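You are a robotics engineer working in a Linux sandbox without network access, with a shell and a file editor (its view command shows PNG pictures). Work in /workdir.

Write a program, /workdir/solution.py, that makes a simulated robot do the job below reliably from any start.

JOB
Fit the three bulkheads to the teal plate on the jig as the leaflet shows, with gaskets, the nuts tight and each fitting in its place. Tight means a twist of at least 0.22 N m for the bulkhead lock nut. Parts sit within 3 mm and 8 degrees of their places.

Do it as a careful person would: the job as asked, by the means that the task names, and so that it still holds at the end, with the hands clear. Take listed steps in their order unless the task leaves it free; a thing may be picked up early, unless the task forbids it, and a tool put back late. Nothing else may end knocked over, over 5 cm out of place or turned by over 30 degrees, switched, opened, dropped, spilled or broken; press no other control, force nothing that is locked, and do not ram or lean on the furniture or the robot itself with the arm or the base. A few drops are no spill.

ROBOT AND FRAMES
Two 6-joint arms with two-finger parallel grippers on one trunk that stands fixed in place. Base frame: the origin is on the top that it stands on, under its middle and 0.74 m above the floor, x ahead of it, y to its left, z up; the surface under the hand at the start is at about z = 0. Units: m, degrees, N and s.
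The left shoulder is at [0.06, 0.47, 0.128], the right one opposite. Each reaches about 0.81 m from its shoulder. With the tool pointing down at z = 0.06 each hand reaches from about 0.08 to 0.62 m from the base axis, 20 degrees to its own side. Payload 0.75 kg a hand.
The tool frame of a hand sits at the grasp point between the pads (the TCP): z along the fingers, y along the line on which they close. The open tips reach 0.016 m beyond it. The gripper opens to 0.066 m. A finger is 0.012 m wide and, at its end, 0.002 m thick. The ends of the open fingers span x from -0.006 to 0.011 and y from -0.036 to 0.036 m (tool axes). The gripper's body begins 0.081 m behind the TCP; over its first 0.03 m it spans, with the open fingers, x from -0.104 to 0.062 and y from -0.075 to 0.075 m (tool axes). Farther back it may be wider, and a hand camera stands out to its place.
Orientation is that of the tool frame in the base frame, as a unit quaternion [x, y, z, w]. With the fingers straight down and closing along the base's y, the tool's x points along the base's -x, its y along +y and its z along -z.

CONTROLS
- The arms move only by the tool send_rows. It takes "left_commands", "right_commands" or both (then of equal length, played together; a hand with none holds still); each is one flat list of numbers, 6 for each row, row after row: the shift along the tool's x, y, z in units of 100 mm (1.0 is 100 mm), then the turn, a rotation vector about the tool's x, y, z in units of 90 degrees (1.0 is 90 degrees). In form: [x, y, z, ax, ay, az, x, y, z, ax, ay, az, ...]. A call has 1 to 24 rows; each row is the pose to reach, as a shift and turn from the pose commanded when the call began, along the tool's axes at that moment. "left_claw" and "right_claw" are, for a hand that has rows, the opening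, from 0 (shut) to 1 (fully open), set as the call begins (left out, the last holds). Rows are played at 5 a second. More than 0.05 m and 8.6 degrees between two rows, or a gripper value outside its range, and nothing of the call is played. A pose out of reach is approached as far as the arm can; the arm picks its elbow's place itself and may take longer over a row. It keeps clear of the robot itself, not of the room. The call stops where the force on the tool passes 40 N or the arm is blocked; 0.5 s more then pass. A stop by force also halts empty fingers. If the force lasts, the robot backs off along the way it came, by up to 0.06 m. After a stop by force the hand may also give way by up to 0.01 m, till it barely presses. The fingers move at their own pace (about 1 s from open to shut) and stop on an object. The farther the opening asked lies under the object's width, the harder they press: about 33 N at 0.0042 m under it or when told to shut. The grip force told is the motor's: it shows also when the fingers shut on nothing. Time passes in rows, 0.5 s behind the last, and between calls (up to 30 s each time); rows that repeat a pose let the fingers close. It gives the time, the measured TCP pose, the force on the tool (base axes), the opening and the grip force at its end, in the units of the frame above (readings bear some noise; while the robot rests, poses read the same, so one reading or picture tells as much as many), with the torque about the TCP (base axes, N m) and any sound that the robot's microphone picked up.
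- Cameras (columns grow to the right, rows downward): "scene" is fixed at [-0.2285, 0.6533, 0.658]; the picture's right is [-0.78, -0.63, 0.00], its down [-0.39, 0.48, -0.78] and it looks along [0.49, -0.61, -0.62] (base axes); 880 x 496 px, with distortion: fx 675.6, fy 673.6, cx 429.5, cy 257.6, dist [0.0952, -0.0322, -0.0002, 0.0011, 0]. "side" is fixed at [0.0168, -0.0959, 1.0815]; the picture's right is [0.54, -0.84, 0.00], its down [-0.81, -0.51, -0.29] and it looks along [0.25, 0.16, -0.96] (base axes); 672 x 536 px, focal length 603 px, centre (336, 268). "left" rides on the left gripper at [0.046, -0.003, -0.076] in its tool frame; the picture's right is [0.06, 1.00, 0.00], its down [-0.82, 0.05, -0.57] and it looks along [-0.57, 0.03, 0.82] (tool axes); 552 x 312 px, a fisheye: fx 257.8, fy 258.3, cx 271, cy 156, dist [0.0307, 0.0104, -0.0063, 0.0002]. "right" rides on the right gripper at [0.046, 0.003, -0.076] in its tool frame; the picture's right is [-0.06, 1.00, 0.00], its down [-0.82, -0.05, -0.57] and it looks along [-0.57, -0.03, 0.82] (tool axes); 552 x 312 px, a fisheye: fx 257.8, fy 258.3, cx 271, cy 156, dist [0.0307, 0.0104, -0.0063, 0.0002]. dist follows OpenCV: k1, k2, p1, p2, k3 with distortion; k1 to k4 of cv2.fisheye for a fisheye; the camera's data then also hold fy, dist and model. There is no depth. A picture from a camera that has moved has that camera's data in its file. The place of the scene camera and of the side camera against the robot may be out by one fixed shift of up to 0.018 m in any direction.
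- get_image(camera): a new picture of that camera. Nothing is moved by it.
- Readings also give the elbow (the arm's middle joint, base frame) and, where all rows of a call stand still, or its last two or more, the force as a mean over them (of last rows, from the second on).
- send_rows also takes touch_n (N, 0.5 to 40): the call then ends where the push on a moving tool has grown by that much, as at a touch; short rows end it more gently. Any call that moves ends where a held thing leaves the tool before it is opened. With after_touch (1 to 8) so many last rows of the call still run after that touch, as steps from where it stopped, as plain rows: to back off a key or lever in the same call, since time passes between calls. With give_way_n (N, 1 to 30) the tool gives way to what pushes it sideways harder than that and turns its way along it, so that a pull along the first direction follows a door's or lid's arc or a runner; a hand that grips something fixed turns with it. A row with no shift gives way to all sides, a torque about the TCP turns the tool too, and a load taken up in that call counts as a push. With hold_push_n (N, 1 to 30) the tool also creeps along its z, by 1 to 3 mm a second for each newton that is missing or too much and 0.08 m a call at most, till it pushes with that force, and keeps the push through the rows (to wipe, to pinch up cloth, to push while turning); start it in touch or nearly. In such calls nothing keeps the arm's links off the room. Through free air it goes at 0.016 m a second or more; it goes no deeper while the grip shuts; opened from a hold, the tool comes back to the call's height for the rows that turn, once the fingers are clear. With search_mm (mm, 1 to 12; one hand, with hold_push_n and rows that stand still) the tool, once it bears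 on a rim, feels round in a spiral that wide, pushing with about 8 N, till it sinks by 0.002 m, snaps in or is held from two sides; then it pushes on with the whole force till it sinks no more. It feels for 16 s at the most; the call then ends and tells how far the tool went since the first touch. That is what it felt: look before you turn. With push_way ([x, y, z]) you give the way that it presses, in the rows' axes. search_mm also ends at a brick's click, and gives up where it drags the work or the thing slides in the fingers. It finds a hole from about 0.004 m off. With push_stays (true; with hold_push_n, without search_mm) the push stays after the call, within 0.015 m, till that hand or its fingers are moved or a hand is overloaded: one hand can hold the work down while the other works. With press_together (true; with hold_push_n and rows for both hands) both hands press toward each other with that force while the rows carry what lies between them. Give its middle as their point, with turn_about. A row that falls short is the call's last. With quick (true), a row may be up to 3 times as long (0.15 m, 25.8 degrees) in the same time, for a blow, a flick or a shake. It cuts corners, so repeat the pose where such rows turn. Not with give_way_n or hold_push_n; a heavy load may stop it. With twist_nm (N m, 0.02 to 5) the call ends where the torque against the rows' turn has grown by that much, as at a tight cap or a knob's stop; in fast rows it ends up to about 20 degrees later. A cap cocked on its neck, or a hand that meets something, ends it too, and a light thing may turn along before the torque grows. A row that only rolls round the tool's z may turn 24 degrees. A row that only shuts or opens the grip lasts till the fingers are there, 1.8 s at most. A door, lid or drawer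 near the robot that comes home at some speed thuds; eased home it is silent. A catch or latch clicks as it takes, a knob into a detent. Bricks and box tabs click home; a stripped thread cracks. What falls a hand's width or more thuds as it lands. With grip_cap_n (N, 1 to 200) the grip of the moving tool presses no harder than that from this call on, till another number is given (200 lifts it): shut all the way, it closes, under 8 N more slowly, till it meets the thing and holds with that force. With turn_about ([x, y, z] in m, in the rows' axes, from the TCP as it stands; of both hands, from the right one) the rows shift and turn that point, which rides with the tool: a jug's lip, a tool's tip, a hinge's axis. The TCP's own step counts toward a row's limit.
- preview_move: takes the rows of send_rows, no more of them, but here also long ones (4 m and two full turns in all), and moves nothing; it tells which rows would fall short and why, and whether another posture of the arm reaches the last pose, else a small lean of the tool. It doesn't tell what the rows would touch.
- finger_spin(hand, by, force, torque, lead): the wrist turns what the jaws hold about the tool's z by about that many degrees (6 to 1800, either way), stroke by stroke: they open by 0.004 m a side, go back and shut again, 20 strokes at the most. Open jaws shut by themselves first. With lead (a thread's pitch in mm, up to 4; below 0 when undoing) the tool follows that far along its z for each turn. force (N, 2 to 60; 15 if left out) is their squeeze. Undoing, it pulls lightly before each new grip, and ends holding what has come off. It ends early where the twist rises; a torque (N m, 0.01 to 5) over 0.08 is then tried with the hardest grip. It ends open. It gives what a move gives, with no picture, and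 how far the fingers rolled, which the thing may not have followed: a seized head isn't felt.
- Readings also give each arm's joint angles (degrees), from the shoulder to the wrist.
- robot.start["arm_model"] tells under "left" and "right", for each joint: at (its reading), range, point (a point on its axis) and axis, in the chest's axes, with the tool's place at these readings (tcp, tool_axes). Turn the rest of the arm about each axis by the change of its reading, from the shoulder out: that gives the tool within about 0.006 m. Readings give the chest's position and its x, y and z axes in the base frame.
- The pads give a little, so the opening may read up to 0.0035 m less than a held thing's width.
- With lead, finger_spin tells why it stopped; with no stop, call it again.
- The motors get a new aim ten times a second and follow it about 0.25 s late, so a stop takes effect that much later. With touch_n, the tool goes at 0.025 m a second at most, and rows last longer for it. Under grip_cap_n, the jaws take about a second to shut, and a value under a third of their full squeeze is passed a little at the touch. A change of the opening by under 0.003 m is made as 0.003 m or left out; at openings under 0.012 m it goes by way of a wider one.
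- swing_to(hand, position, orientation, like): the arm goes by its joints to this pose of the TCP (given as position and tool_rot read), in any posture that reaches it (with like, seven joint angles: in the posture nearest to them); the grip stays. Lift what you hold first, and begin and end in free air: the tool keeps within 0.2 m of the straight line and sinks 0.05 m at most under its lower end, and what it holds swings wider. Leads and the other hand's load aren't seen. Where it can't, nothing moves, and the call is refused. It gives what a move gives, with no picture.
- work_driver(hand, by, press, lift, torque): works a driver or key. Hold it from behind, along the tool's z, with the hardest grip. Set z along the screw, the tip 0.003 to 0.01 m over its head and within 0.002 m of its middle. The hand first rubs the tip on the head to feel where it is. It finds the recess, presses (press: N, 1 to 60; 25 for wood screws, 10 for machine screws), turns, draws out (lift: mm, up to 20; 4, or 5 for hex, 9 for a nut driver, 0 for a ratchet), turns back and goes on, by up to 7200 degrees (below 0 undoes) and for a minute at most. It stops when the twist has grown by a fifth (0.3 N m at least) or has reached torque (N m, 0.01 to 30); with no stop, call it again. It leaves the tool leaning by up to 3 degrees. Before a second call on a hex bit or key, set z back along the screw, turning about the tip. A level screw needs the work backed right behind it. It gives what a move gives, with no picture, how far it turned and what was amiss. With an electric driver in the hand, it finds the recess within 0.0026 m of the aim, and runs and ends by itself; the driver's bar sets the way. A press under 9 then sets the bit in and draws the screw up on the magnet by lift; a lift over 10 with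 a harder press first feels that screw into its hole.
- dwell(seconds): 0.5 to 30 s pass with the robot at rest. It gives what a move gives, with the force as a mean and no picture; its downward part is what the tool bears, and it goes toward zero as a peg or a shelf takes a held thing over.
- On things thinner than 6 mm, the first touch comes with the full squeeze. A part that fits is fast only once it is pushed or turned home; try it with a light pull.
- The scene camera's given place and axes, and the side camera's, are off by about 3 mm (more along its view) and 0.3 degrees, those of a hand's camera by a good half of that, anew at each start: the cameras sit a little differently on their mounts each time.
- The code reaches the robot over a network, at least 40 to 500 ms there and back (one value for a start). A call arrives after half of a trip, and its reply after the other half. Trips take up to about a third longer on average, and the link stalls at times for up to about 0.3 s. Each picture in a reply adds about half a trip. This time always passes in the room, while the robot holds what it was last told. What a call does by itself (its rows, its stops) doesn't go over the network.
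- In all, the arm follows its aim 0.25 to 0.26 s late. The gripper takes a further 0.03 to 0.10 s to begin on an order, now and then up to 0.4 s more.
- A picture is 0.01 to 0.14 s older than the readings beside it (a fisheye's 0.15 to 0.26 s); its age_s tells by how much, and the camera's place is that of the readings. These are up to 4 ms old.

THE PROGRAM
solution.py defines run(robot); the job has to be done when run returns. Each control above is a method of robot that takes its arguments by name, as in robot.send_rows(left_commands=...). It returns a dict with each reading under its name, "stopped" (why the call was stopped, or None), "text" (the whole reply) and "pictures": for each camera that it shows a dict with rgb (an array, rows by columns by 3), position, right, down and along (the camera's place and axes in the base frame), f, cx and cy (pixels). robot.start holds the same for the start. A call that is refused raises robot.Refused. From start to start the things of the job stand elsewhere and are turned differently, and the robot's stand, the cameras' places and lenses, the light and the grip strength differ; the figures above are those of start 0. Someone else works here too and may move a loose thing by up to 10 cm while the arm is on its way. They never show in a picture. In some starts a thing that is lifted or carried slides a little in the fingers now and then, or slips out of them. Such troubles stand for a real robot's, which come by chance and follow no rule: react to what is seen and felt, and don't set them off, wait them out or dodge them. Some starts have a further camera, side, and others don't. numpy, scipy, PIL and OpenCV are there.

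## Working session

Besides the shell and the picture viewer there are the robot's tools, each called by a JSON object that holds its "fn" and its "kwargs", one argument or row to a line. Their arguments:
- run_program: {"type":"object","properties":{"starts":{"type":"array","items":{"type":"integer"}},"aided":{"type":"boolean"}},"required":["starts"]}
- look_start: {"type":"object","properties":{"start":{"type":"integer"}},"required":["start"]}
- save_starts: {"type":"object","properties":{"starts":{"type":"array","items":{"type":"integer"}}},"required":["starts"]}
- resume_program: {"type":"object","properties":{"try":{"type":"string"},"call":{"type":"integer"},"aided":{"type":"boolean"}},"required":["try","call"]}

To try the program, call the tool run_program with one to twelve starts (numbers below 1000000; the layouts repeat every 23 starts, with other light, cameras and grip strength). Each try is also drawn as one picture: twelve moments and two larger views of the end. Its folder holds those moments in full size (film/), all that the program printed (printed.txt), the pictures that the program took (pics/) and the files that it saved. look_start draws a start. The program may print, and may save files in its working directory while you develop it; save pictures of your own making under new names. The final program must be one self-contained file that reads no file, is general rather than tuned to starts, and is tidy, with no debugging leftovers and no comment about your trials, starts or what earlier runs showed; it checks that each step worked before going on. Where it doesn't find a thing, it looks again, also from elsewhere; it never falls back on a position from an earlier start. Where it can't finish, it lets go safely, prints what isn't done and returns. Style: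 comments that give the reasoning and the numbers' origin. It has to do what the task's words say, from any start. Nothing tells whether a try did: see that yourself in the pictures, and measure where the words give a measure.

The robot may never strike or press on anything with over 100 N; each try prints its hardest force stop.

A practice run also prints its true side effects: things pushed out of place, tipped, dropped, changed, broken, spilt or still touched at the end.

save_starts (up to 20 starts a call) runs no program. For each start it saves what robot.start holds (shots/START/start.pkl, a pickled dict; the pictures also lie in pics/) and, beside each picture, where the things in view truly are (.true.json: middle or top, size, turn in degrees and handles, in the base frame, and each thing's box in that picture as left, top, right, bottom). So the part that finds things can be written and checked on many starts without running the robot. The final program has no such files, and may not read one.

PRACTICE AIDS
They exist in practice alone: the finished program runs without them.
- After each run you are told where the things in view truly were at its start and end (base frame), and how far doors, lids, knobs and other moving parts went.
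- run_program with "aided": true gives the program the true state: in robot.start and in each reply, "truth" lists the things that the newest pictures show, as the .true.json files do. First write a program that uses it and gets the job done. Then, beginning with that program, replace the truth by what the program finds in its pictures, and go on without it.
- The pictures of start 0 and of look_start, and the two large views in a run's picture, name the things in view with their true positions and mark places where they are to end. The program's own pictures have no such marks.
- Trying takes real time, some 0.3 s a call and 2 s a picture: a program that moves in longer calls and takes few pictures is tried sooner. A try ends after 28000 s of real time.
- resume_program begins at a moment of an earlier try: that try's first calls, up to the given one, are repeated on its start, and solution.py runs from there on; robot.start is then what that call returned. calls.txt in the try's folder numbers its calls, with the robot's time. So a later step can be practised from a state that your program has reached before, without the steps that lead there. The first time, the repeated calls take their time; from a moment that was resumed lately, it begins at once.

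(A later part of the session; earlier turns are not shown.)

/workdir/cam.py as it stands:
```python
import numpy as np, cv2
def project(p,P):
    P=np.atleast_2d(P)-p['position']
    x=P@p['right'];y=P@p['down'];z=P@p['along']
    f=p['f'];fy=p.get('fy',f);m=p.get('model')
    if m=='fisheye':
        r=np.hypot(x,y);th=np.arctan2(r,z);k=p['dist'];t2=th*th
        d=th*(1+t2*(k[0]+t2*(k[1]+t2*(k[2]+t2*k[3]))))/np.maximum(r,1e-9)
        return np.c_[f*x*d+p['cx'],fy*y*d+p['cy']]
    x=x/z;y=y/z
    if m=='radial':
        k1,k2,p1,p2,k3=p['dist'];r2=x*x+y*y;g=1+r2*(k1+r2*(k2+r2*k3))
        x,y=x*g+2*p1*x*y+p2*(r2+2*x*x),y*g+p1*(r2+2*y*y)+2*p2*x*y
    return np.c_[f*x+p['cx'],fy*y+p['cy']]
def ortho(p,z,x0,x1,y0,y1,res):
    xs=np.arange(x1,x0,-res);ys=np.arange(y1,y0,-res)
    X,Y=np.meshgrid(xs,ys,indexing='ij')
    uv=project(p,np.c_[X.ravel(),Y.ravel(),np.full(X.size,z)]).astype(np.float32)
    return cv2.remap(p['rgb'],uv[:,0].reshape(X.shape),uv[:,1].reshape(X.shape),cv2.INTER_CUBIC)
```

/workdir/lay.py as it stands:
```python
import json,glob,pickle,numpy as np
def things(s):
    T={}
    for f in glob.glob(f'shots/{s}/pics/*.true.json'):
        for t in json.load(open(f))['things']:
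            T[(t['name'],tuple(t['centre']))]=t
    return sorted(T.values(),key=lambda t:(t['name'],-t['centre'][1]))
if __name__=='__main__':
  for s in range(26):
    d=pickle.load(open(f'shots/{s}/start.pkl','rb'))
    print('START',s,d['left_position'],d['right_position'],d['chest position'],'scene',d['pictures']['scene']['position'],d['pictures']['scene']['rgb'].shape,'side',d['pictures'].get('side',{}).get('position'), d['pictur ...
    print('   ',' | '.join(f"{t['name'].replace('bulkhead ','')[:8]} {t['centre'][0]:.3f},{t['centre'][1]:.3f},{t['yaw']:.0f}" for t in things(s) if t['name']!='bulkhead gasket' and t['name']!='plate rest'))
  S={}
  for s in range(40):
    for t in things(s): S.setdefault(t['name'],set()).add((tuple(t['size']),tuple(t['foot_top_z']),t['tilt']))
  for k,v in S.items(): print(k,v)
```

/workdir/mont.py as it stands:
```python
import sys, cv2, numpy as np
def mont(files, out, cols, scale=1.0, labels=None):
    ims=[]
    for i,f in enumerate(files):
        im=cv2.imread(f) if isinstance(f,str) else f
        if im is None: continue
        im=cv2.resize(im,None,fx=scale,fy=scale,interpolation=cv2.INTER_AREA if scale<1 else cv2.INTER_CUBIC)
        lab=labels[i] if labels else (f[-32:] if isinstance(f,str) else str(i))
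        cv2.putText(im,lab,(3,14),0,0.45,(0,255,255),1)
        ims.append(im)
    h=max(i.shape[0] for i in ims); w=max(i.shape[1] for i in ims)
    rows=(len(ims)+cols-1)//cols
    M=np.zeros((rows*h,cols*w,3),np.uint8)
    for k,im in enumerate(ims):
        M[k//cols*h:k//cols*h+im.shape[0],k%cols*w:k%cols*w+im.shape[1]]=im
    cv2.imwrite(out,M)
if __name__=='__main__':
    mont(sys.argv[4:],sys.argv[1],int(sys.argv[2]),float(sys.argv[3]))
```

View /workdir/v/a.png

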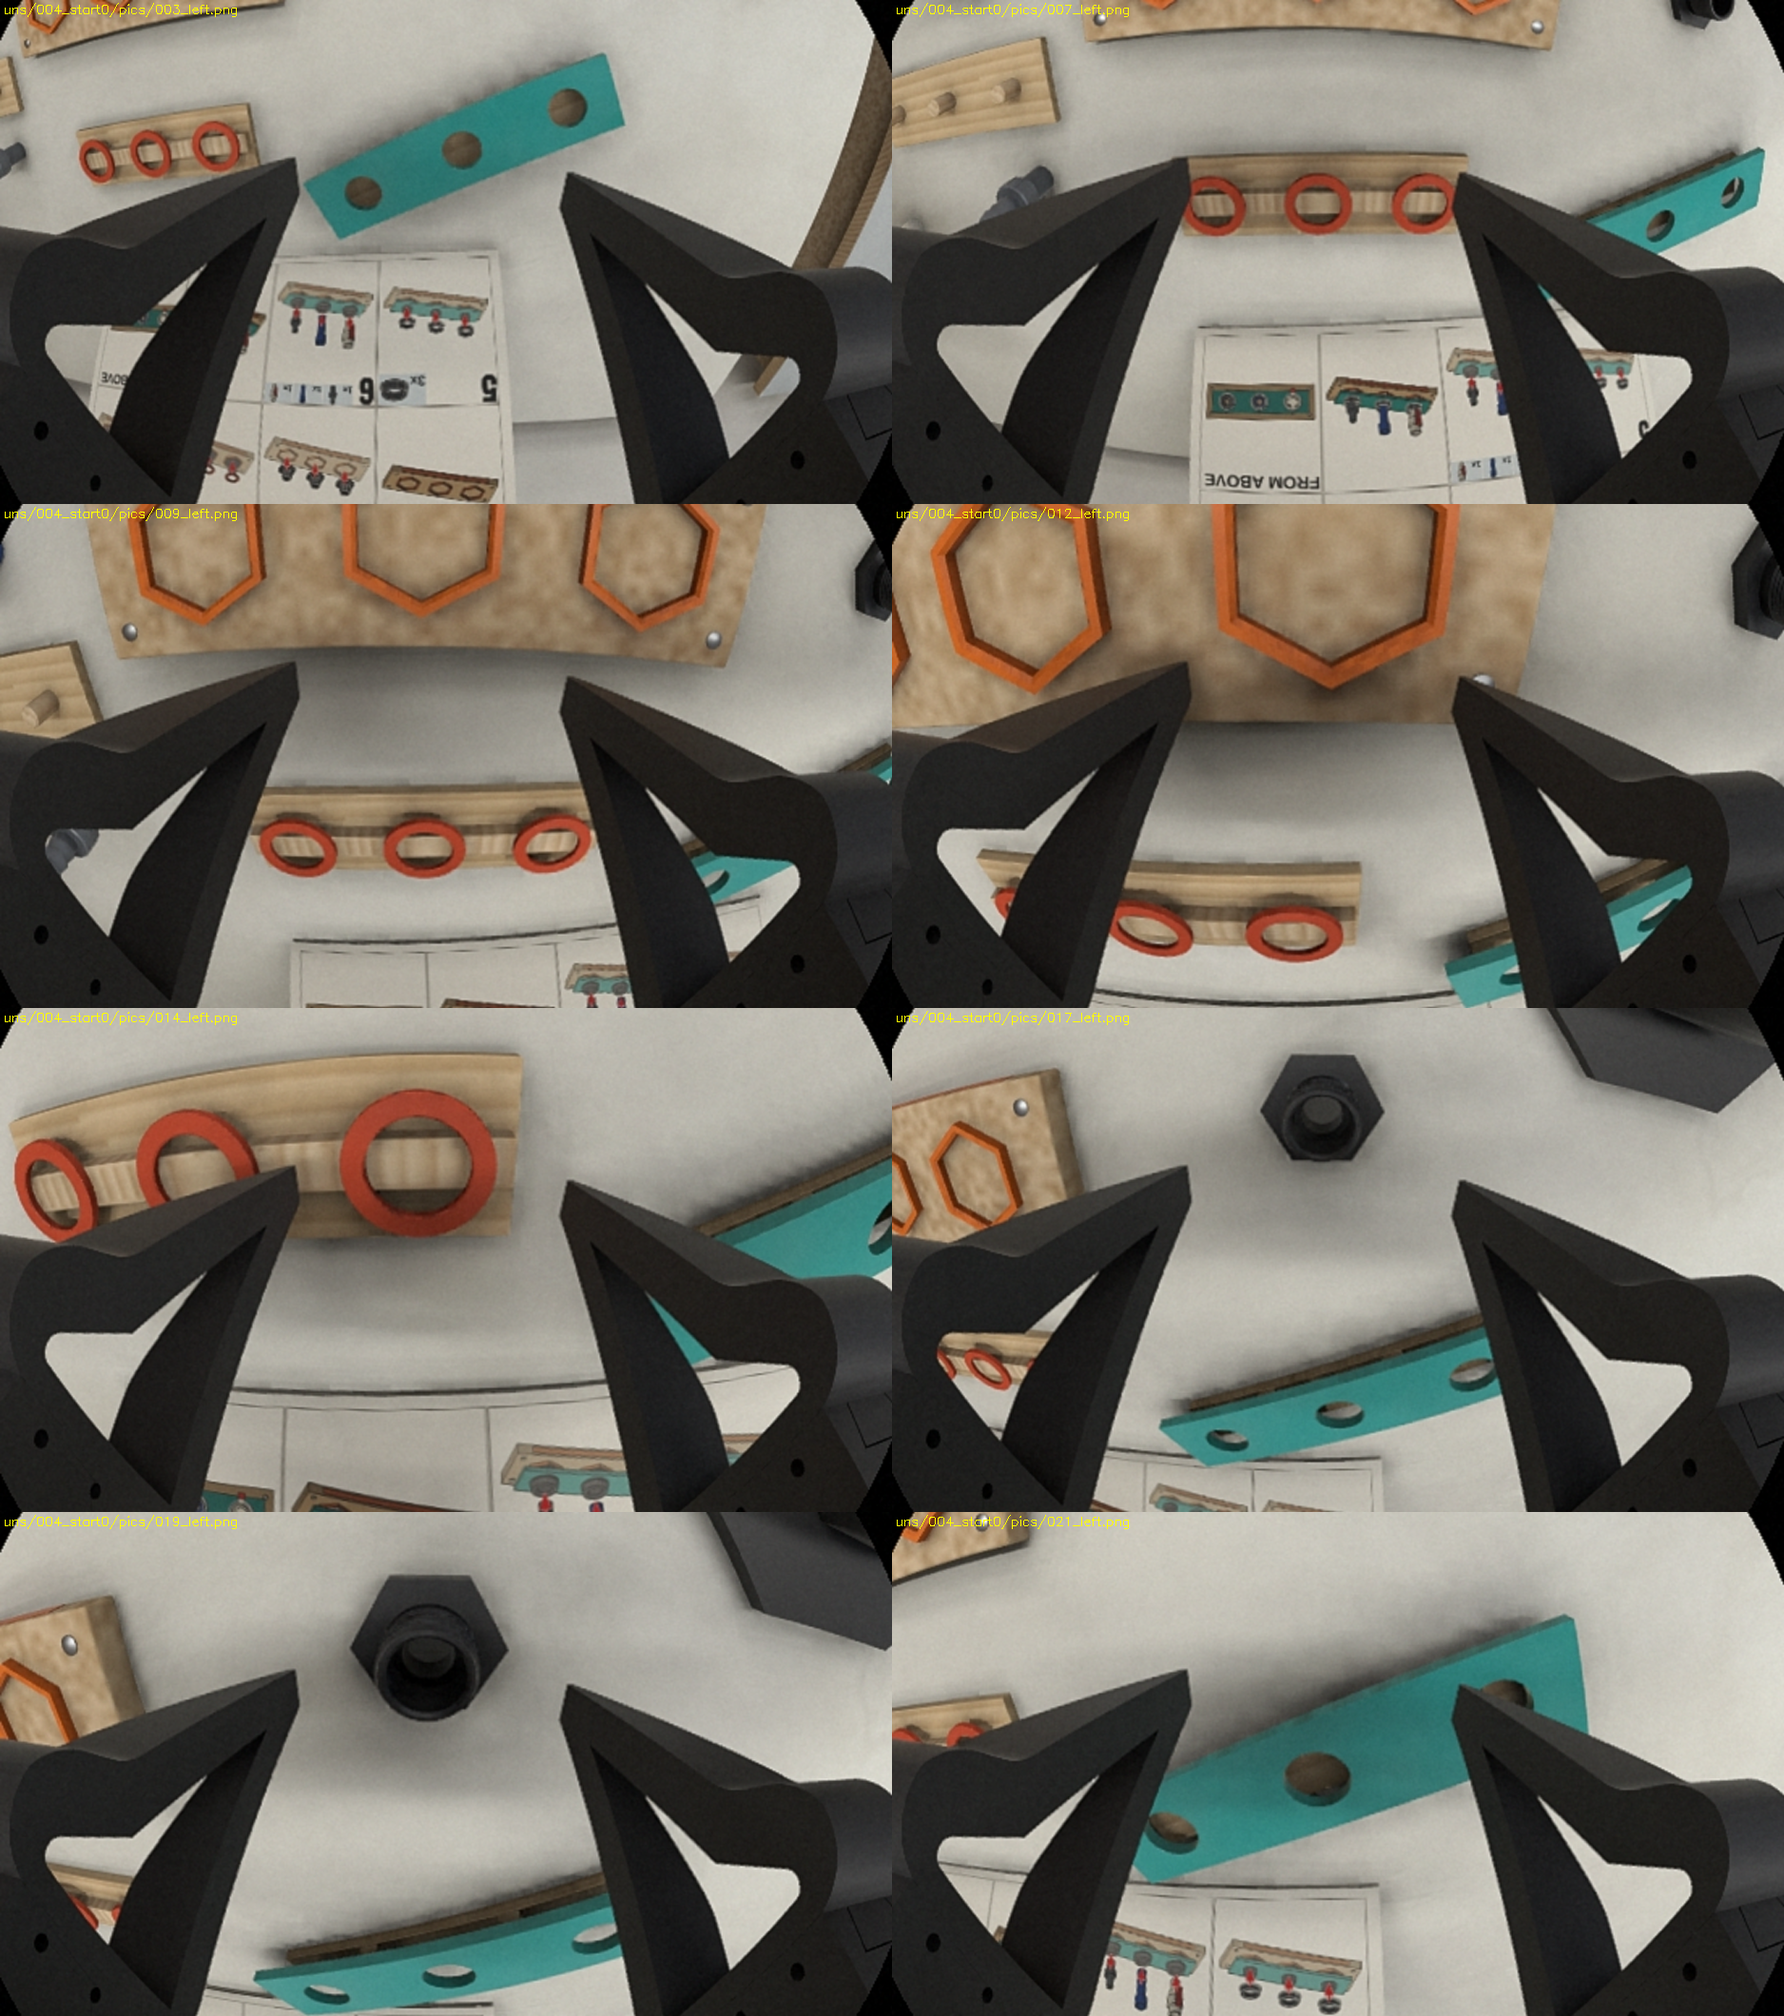

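View /workdir/v/b.png

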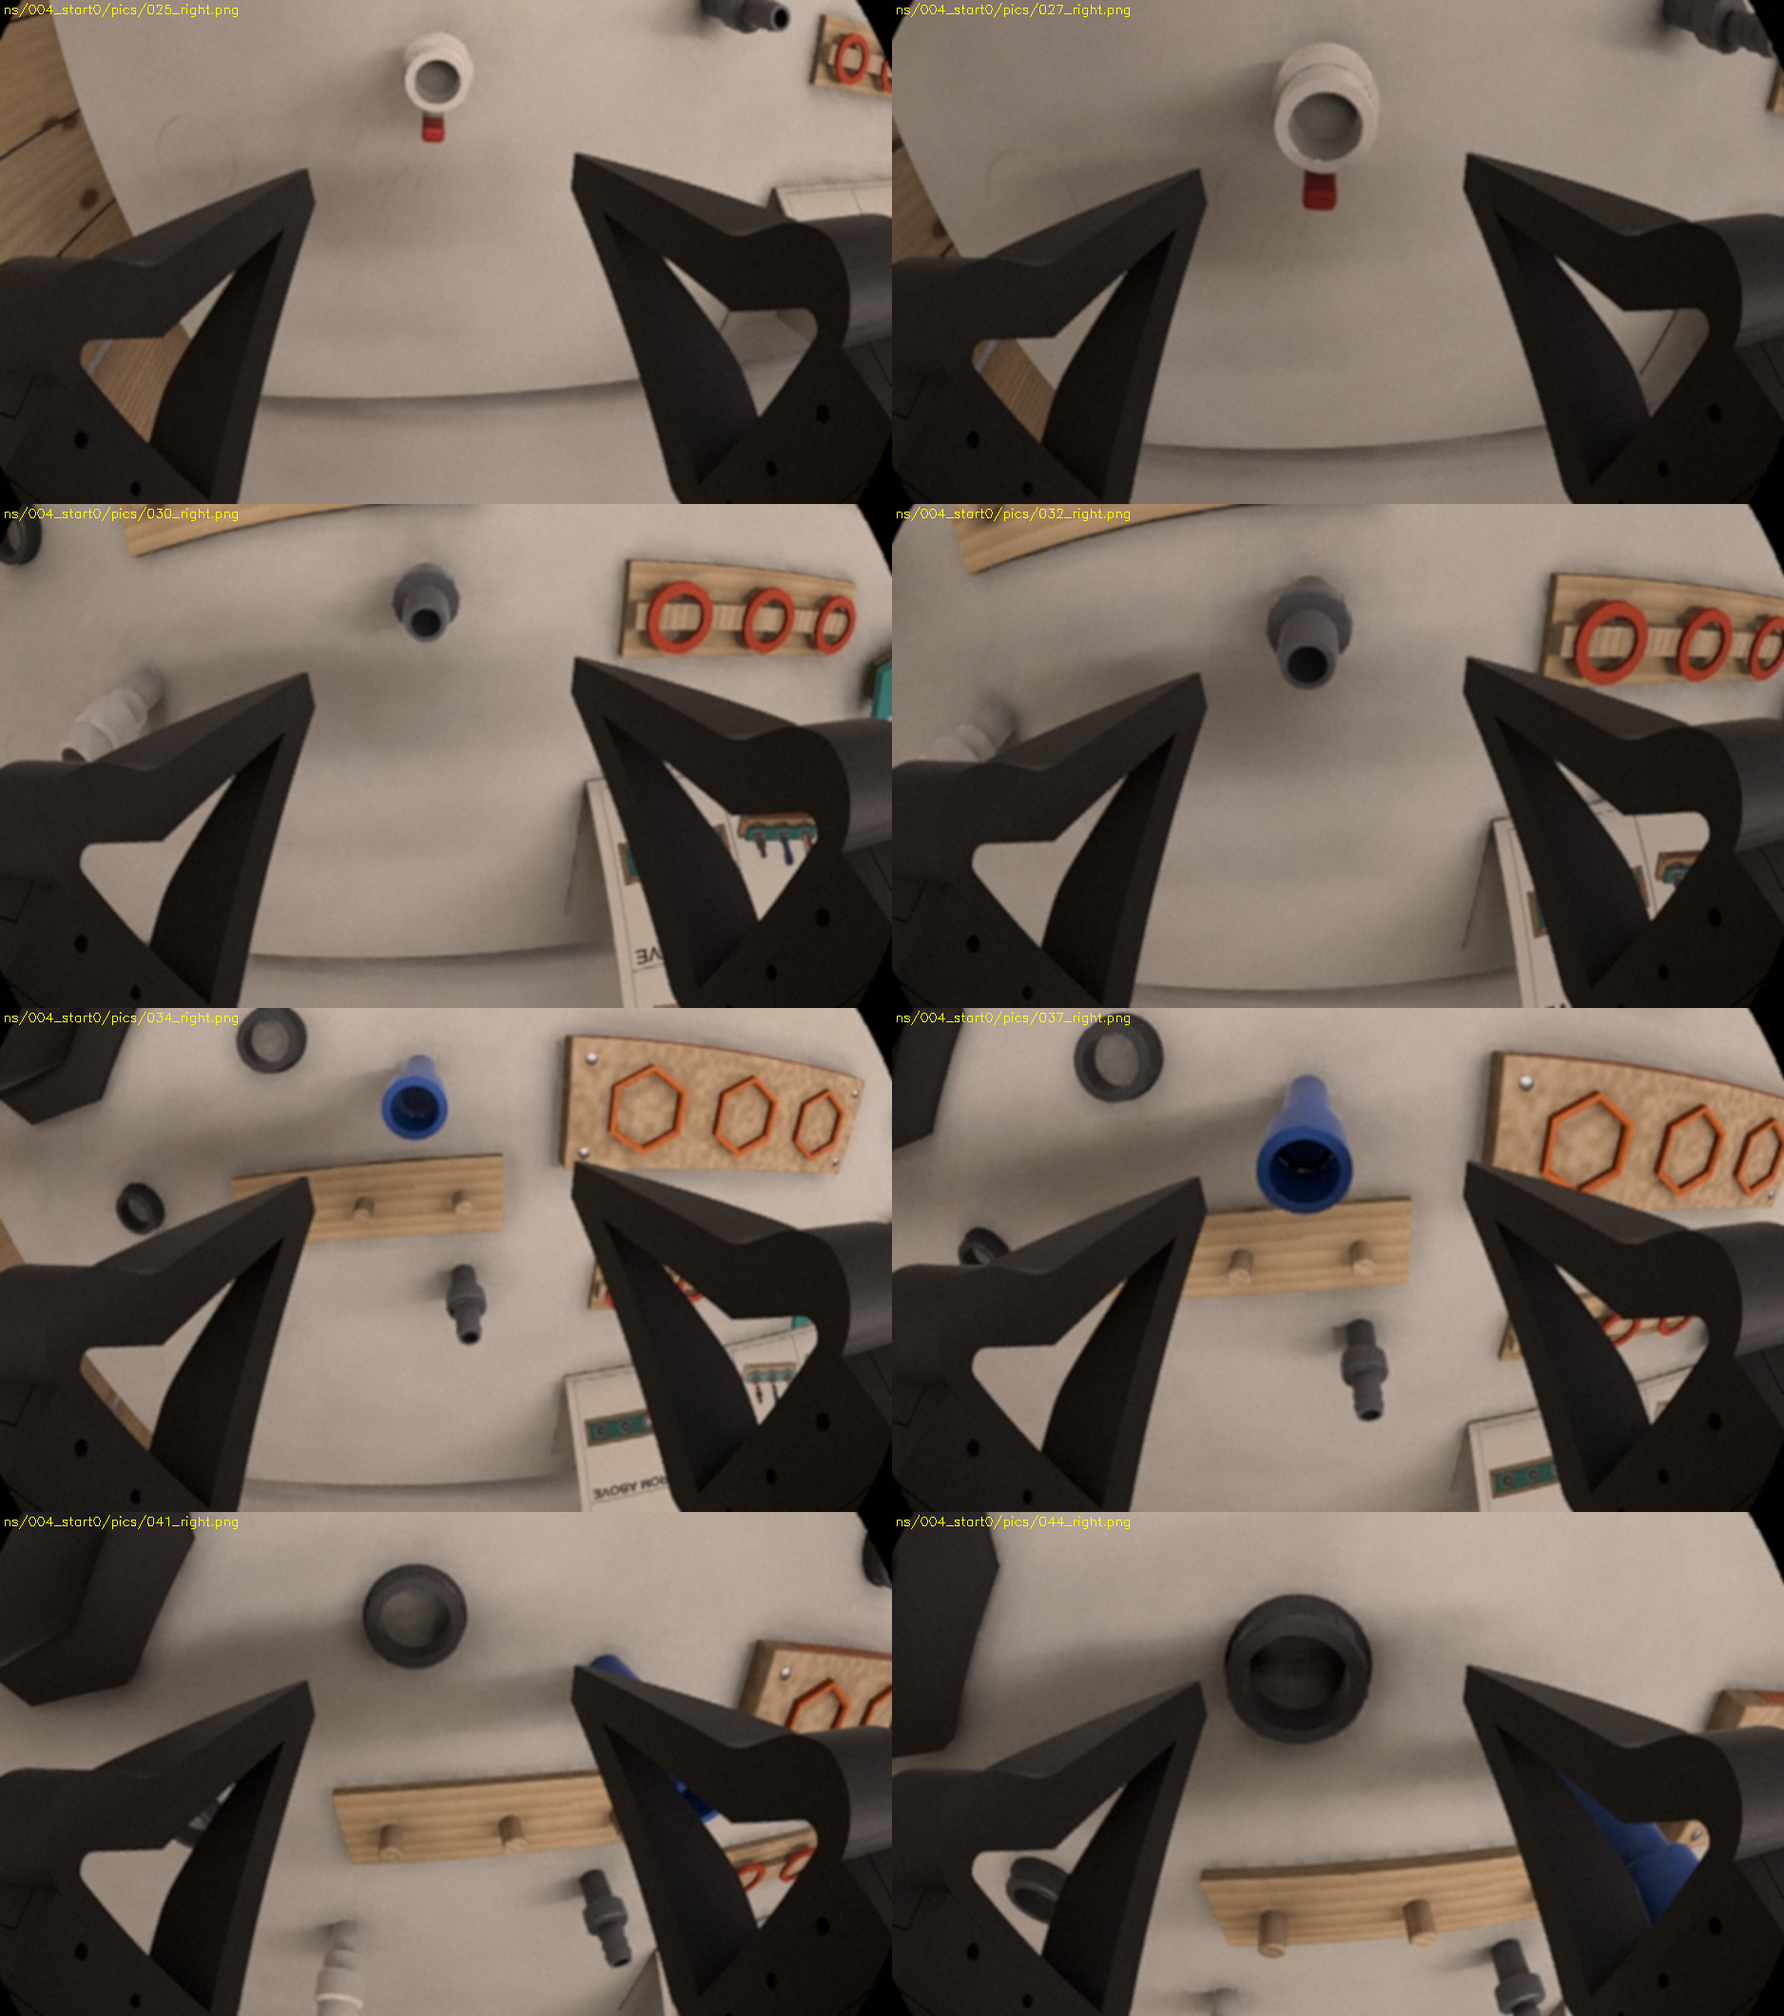

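```bash
cd /workdir; cat > ov.py <<'E'
import pickle,numpy as np,cv2
from cam import *
from mont import mont
from lay import things
L=pickle.load(open('runs/004_start0/log.pkl','rb'))
T=things(0)
def circ(c,r,z): 
    a=np.linspace(0,2*np.pi,60);return np.c_[c[0]+r*np.cos(a),c[1]+r*np.sin(a),np.full(60,z)]
ims=[]
for r in L:
    (n,p),=r['pictures'].items()
    im=p['rgb'][...,::-1].copy()
    for t in T:
        c=t['centre'];s=t['size'];z=t['foot_top_z'][1]
        if s[0]>0.1:
            a=np.radians(t['yaw']);R=np.array([[np.cos(a),-np.sin(a)],[np.sin(a),np.cos(a)]])
            q=np.array([[1,1],[1,-1],[-1,-1],[-1,1],[1,1]])*np.array(s[:2])/2
            q=np.concatenate([np.linspace(q[i],q[i+1],20) for i in range(4)])@R.T+c[:2]
            if 'plate' not in t['name'] or 'rest' in t['name']: continue
            P=np.c_[q,np.full(len(q),z)]
        else: P=circ(c,0.022 if s[0]>0.04 and 'small' not in t['name'] else 0.014,z)
        if ((P-p['position'])@p['along']).min()<0: continue
        cv2.polylines(im,[(project(p,P)*16).astype(np.int32)],False,(0,255,0),1,cv2.LINE_AA,4)
    ims.append(im)
mont([ims[i] for i in (0,3,4,6,8,9,10,12,14)],'v/a.png',3,1)
cv2.imwrite('v/b.png',ims[1])
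E
python3 ov.py
```

```text
(no output)
```

View /workdir/v/a.png

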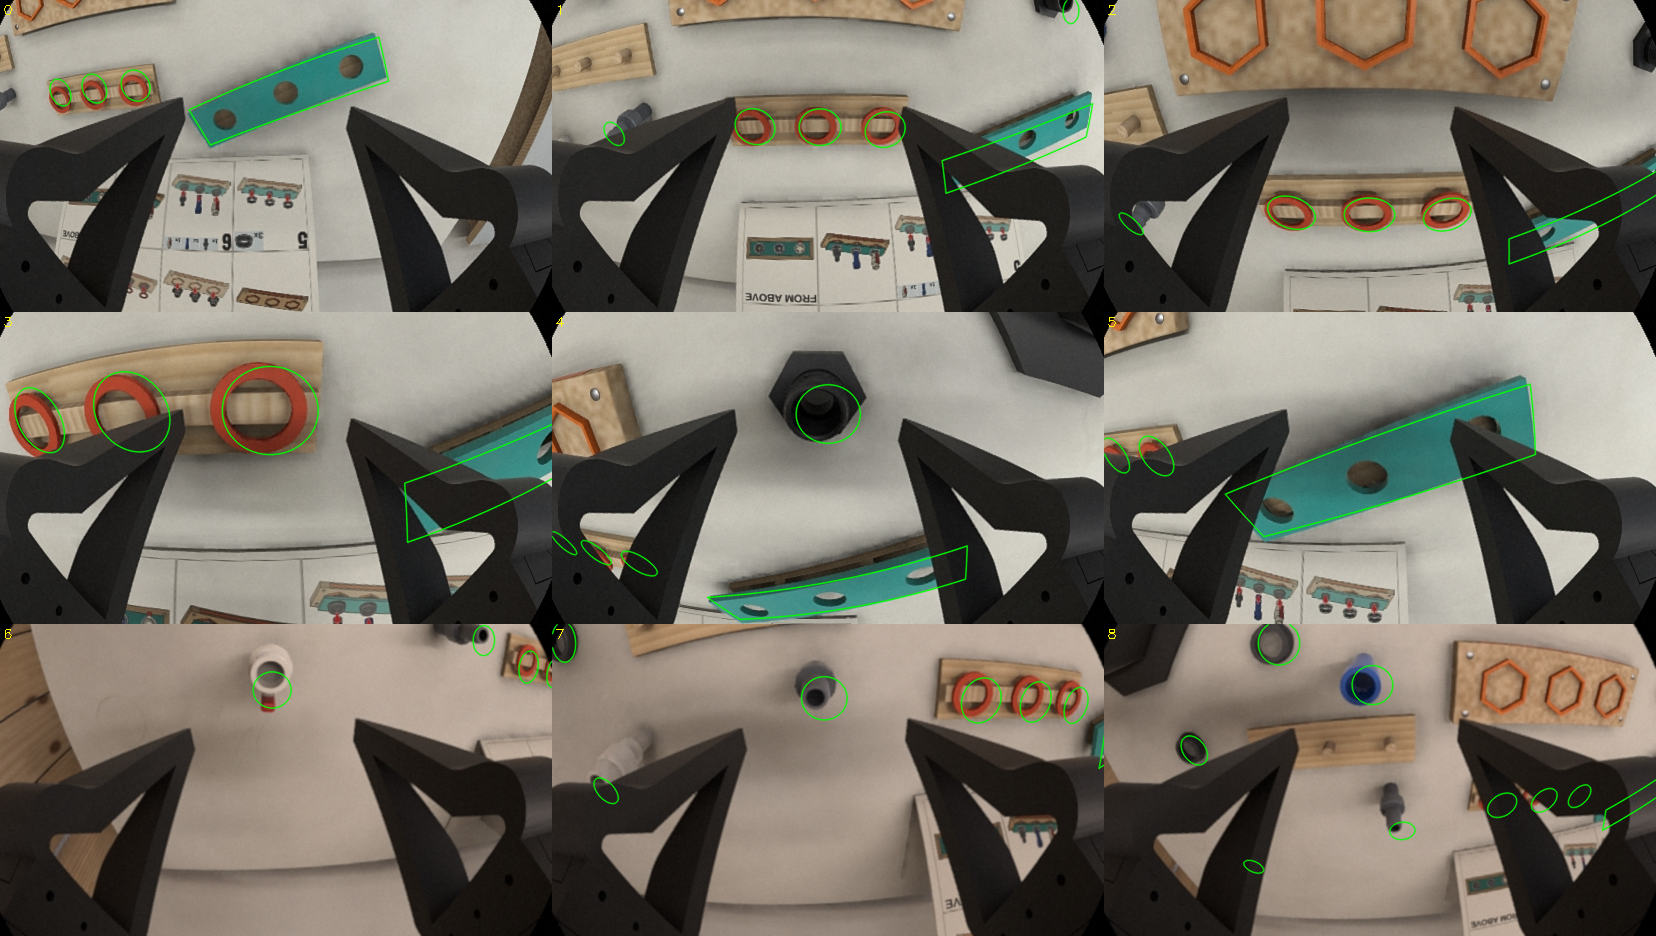

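```bash
cd /workdir; cat > explore2.py <<'E'
import numpy as np, pickle
from scipy.spatial.transform import Rotation as Rot
def down(yaw, pitch=0, roll=0):
    return (Rot.from_euler('z',yaw,degrees=True)*Rot.from_euler('y',180+pitch,degrees=True)*Rot.from_euler('x',roll,degrees=True)).as_matrix()
LOG=[]
def run(robot):
    st=robot.start
    T=st['truth']
    gb=[t for t in T if t['name']=='gasket board'][0]['centre']
    cmd={h:[np.array(st[h+'_position']),Rot.from_quat(st[h+'_tool_rot']).as_matrix()] for h in('left','right')}
    LOG.append(('start',None,None,st))
    def move(h,p,R,tag='move',**kw):
        p0,R0=cmd[h]; d=R0.T@(np.array(p)-p0); rv=Rot.from_matrix(R0.T@R).as_rotvec(degrees=True)
        n=int(max(1,np.ceil(np.linalg.norm(d)/0.03),np.ceil(np.linalg.norm(rv)/8)))
        rows=[]
        for i in range(1,n+1): rows+=list(d*i/n*10)+list(rv*i/n/90)
        r=robot.send_rows(**{h+'_commands':[float(x) for x in rows]},**kw)
        cmd[h]=[np.array(p,float),R]
        r.pop('truth',None)
        LOG.append((tag,h,cmd[h],r))
        if r['stopped']: print(r['stopped'])
        return r
    def pic(c):
        r=robot.get_image(camera=c); LOG.append(('pic',c,None,r)); return r
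    rng=np.random.default_rng(1)
    move('left',[0.3,0.42,0.22],down(0)); move('right',[0.3,-0.42,0.22],down(0))
    pic('scene');pic('side')
    for h,s in(('left',1),('right',-1)):
        sh=np.array([0.06,0.47*s])
        k=0
        while k<22:
            p=np.array([rng.uniform(0.14,0.33),gb[1]+s*rng.uniform(-0.10,0.22),rng.uniform(0.135,0.21)])
            yaw=rng.uniform(-100,60)*s
            if np.linalg.norm(p[:2]-sh)>0.55: continue
            k+=1
            move(h,p,down(yaw,rng.uniform(-5,20)*(k%3==0))); r=robot.dwell(seconds=0.5); r.pop('truth',None); LOG.append(('dwell',h,cmd[h],r)); pic(h)
        p=np.array([0.22,gb[1]*0.5+s*0.06,0.135]); move(h,p,down(0)); pic(h)
        for ax in range(3):
            for sg in(1,-1):
                for i in range(6):
                    p=p+np.eye(3)[ax]*sg*0.002; move(h,p,down(0),'step')
                    if i%3==2: pic(h)
        for sg in(1,-1):
            for i in range(4):
                move(h,p,down((i+1)*1.0 if sg>0 else 3.0-i),'step')
            pic(h)
        move(h,[0.3,0.42*s,0.22],down(0))
    pickle.dump(LOG,open('log.pkl','wb'))
E
cp explore2.py solution.py
```

```text
(no output)
```

{"fn": "run_program", "kwargs": {
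  "starts": [0,3,5],
  "aided": true
}}

```text
start 0: the program ran to its end; ended at 323 s after 258 calls; force stops 0; side effects: none; picture: runs/005_start0/film.png
truly, at the start (base frame, m): bulkhead plate middle [0.364, 0.324, 0.024], turned -64.0 degrees; small bulkhead middle [0.01, 0.125, 0.016], turned -156.0 degrees; bulkhead gasket middle [0.362, 0.123, 0.019], turned -88.0 degrees; small bulkhead middle [0.187, 0.31, 0.016], turned -119.0 degrees; bulkhead gasket middle [0.364, 0.053, 0.019], turned -88.0 degrees; small bulkhead middle [0.098, 0.31, 0.016], turned -115.0 degrees; bulkhead gasket middle [0.367, -0.017, 0.019], turned -88.0 degrees; drain valve middle [0.399, -0.355, 0.044], turned 83.0 degrees; overflow pipe middle [0.184, -0.183, 0.048], turned 125.0 degrees; return barb middle [0.349, -0.161, 0.037], turned -87.0 degrees; bulkhead lock nut middle [0.151, -0.275, 0.008], turned 119.0 degrees; bulkhead lock nut middle [0.096, 0.011, 0.008], turned -59.0 degrees; bulkhead lock nut middle [0.259, -0.427, 0.008], turned 154.0 degrees; fitting board middle [0.275, -0.23, 0.014], turned -90.0 degrees; gasket board middle [0.364, 0.053, 0.009], turned -88.0 degrees; plate rest middle [0.364, 0.324, 0.01], turned -64.0 degrees
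truly, at the end (base frame, m): bulkhead plate middle [0.364, 0.324, 0.024], turned -64.0 degrees; small bulkhead middle [0.01, 0.125, 0.016], turned -156.0 degrees; bulkhead gasket middle [0.362, 0.123, 0.019], turned -88.0 degrees; small bulkhead middle [0.187, 0.31, 0.016], turned -119.0 degrees; bulkhead gasket middle [0.364, 0.053, 0.019], turned -88.0 degrees; small bulkhead middle [0.098, 0.31, 0.016], turned -115.0 degrees; bulkhead gasket middle [0.367, -0.017, 0.019], turned -88.0 degrees; drain valve middle [0.399, -0.355, 0.044], turned 83.0 degrees; overflow pipe middle [0.184, -0.183, 0.048], turned 125.0 degrees; return barb middle [0.349, -0.161, 0.037], turned -87.0 degrees; bulkhead lock nut middle [0.151, -0.275, 0.008], turned 119.0 degrees; bulkhead lock nut middle [0.096, 0.011, 0.008], turned -59.0 degrees; bulkhead lock nut middle [0.259, -0.427, 0.008], turned 154.0 degrees; plate rest middle [0.364, 0.324, 0.01], turned -64.0 degrees; fitting board middle [0.275, -0.23, 0.014], turned -90.0 degrees; bulkhead leaflet middle [0.577, 0.162, 0.133], turned -86.0 degrees

start 3: the program ran to its end; ended at 238 s after 258 calls; force stops 0; side effects: none; picture: runs/005_start3/film.png
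truly, at the start (base frame, m): bulkhead plate middle [0.282, 0.247, 0.024], turned -61.0 degrees; small bulkhead middle [0.15, 0.357, 0.016], turned 1.0 degrees; bulkhead gasket middle [0.315, 0.07, 0.019], turned -90.0 degrees; small bulkhead middle [0.08, 0.087, 0.016], turned 40.0 degrees; bulkhead gasket middle [0.315, 0.0, 0.019], turned -90.0 degrees; small bulkhead middle [-0.012, 0.245, 0.016], turned -103.0 degrees; bulkhead gasket middle [0.315, -0.07, 0.019], turned -90.0 degrees; drain valve middle [0.071, -0.336, 0.044], turned 8.0 degrees; overflow pipe middle [0.111, -0.174, 0.048], turned -176.0 degrees; return barb middle [0.295, -0.235, 0.045], turned 101.0 degrees; bulkhead lock nut middle [0.194, -0.318, 0.008], turned 34.0 degrees; bulkhead lock nut middle [0.39, -0.066, 0.008], turned 172.0 degrees; bulkhead lock nut middle [0.45, -0.25, 0.008], turned 95.0 degrees; bulkhead leaflet middle [0.537, 0.094, 0.133], turned -91.0 degrees; gasket board middle [0.315, 0.0, 0.009], turned -90.0 degrees; plate rest middle [0.282, 0.247, 0.01], turned -61.0 degrees
truly, at the end (base frame, m): bulkhead plate middle [0.282, 0.247, 0.024], turned -61.0 degrees; small bulkhead middle [0.15, 0.357, 0.016], turned 1.0 degrees; bulkhead gasket middle [0.315, 0.07, 0.019], turned -90.0 degrees; small bulkhead middle [0.08, 0.087, 0.016], turned 40.0 degrees; bulkhead gasket middle [0.315, 0.0, 0.019], turned -90.0 degrees; small bulkhead middle [-0.012, 0.245, 0.016], turned -103.0 degrees; bulkhead gasket middle [0.315, -0.07, 0.019], turned -90.0 degrees; drain valve middle [0.071, -0.336, 0.044], turned 8.0 degrees; overflow pipe middle [0.111, -0.174, 0.048], turned -176.0 degrees; return barb middle [0.295, -0.235, 0.045], turned 101.0 degrees; bulkhead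 lock nut middle [0.194, -0.318, 0.008], turned 34.0 degrees; bulkhead lock nut middle [0.39, -0.066, 0.008], turned 172.0 degrees; bulkhead lock nut middle [0.45, -0.25, 0.008], turned 95.0 degrees; fitting board middle [0.276, -0.293, 0.014], turned -92.0 degrees; plate rest middle [0.282, 0.247, 0.01], turned -61.0 degrees; bulkhead leaflet middle [0.537, 0.094, 0.133], turned -91.0 degrees

start 5: the program ran to its end; ended at 295 s after 258 calls; force stops 0; side effects: none; picture: runs/005_start5/film.png
truly, at the start (base frame, m): bulkhead plate middle [0.232, 0.338, 0.024], turned -92.0 degrees; small bulkhead middle [0.108, 0.086, 0.016], turned 4.0 degrees; bulkhead gasket middle [0.315, 0.12, 0.019], turned -90.0 degrees; small bulkhead middle [0.102, 0.203, 0.016], turned 22.0 degrees; bulkhead gasket middle [0.315, 0.05, 0.019], turned -90.0 degrees; small bulkhead middle [0.405, 0.177, 0.016], turned -34.0 degrees; bulkhead gasket middle [0.315, -0.02, 0.019], turned -90.0 degrees; drain valve middle [0.093, -0.062, 0.044], turned -159.0 degrees; overflow pipe middle [0.094, -0.17, 0.048], turned -89.0 degrees; return barb middle [0.19, -0.31, 0.037], turned 146.0 degrees; bulkhead lock nut middle [0.376, -0.099, 0.008], turned -45.0 degrees; bulkhead lock nut middle [0.371, -0.178, 0.008], turned 56.0 degrees; bulkhead lock nut middle [0.02, -0.311, 0.008], turned -164.0 degrees; gasket board middle [0.315, 0.05, 0.009], turned -90.0 degrees; fitting board middle [0.275, -0.23, 0.014], turned -90.0 degrees; bulkhead leaflet middle [0.568, -0.052, 0.133], turned -89.0 degrees
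truly, at the end (base frame, m): bulkhead plate middle [0.232, 0.338, 0.024], turned -92.0 degrees; small bulkhead middle [0.108, 0.086, 0.016], turned 4.0 degrees; bulkhead gasket middle [0.315, 0.12, 0.019], turned -90.0 degrees; small bulkhead middle [0.102, 0.203, 0.016], turned 22.0 degrees; bulkhead gasket middle [0.315, 0.05, 0.019], turned -90.0 degrees; small bulkhead middle [0.405, 0.177, 0.016], turned -34.0 degrees; bulkhead gasket middle [0.315, -0.02, 0.019], turned -90.0 degrees; drain valve middle [0.093, -0.062, 0.044], turned -159.0 degrees; overflow pipe middle [0.094, -0.17, 0.048], turned -89.0 degrees; return barb middle [0.19, -0.31, 0.037], turned 146.0 degrees; bulkhead lock nut middle [0.376, -0.099, 0.008], turned -45.0 degrees; bulkhead lock nut middle [0.371, -0.178, 0.008], turned 56.0 degrees; bulkhead lock nut middle [0.02, -0.311, 0.008], turned -164.0 degrees; plate rest middle [0.232, 0.338, 0.01], turned -92.0 degrees; bulkhead leaflet middle [0.568, -0.052, 0.133], turned -89.0 degrees; fitting board middle [0.275, -0.23, 0.014], turned -90.0 degrees
```

```bash
ls /workdir/runs
```

```text
003_start3
004_start0
005_start0
005_start3
005_start5
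```

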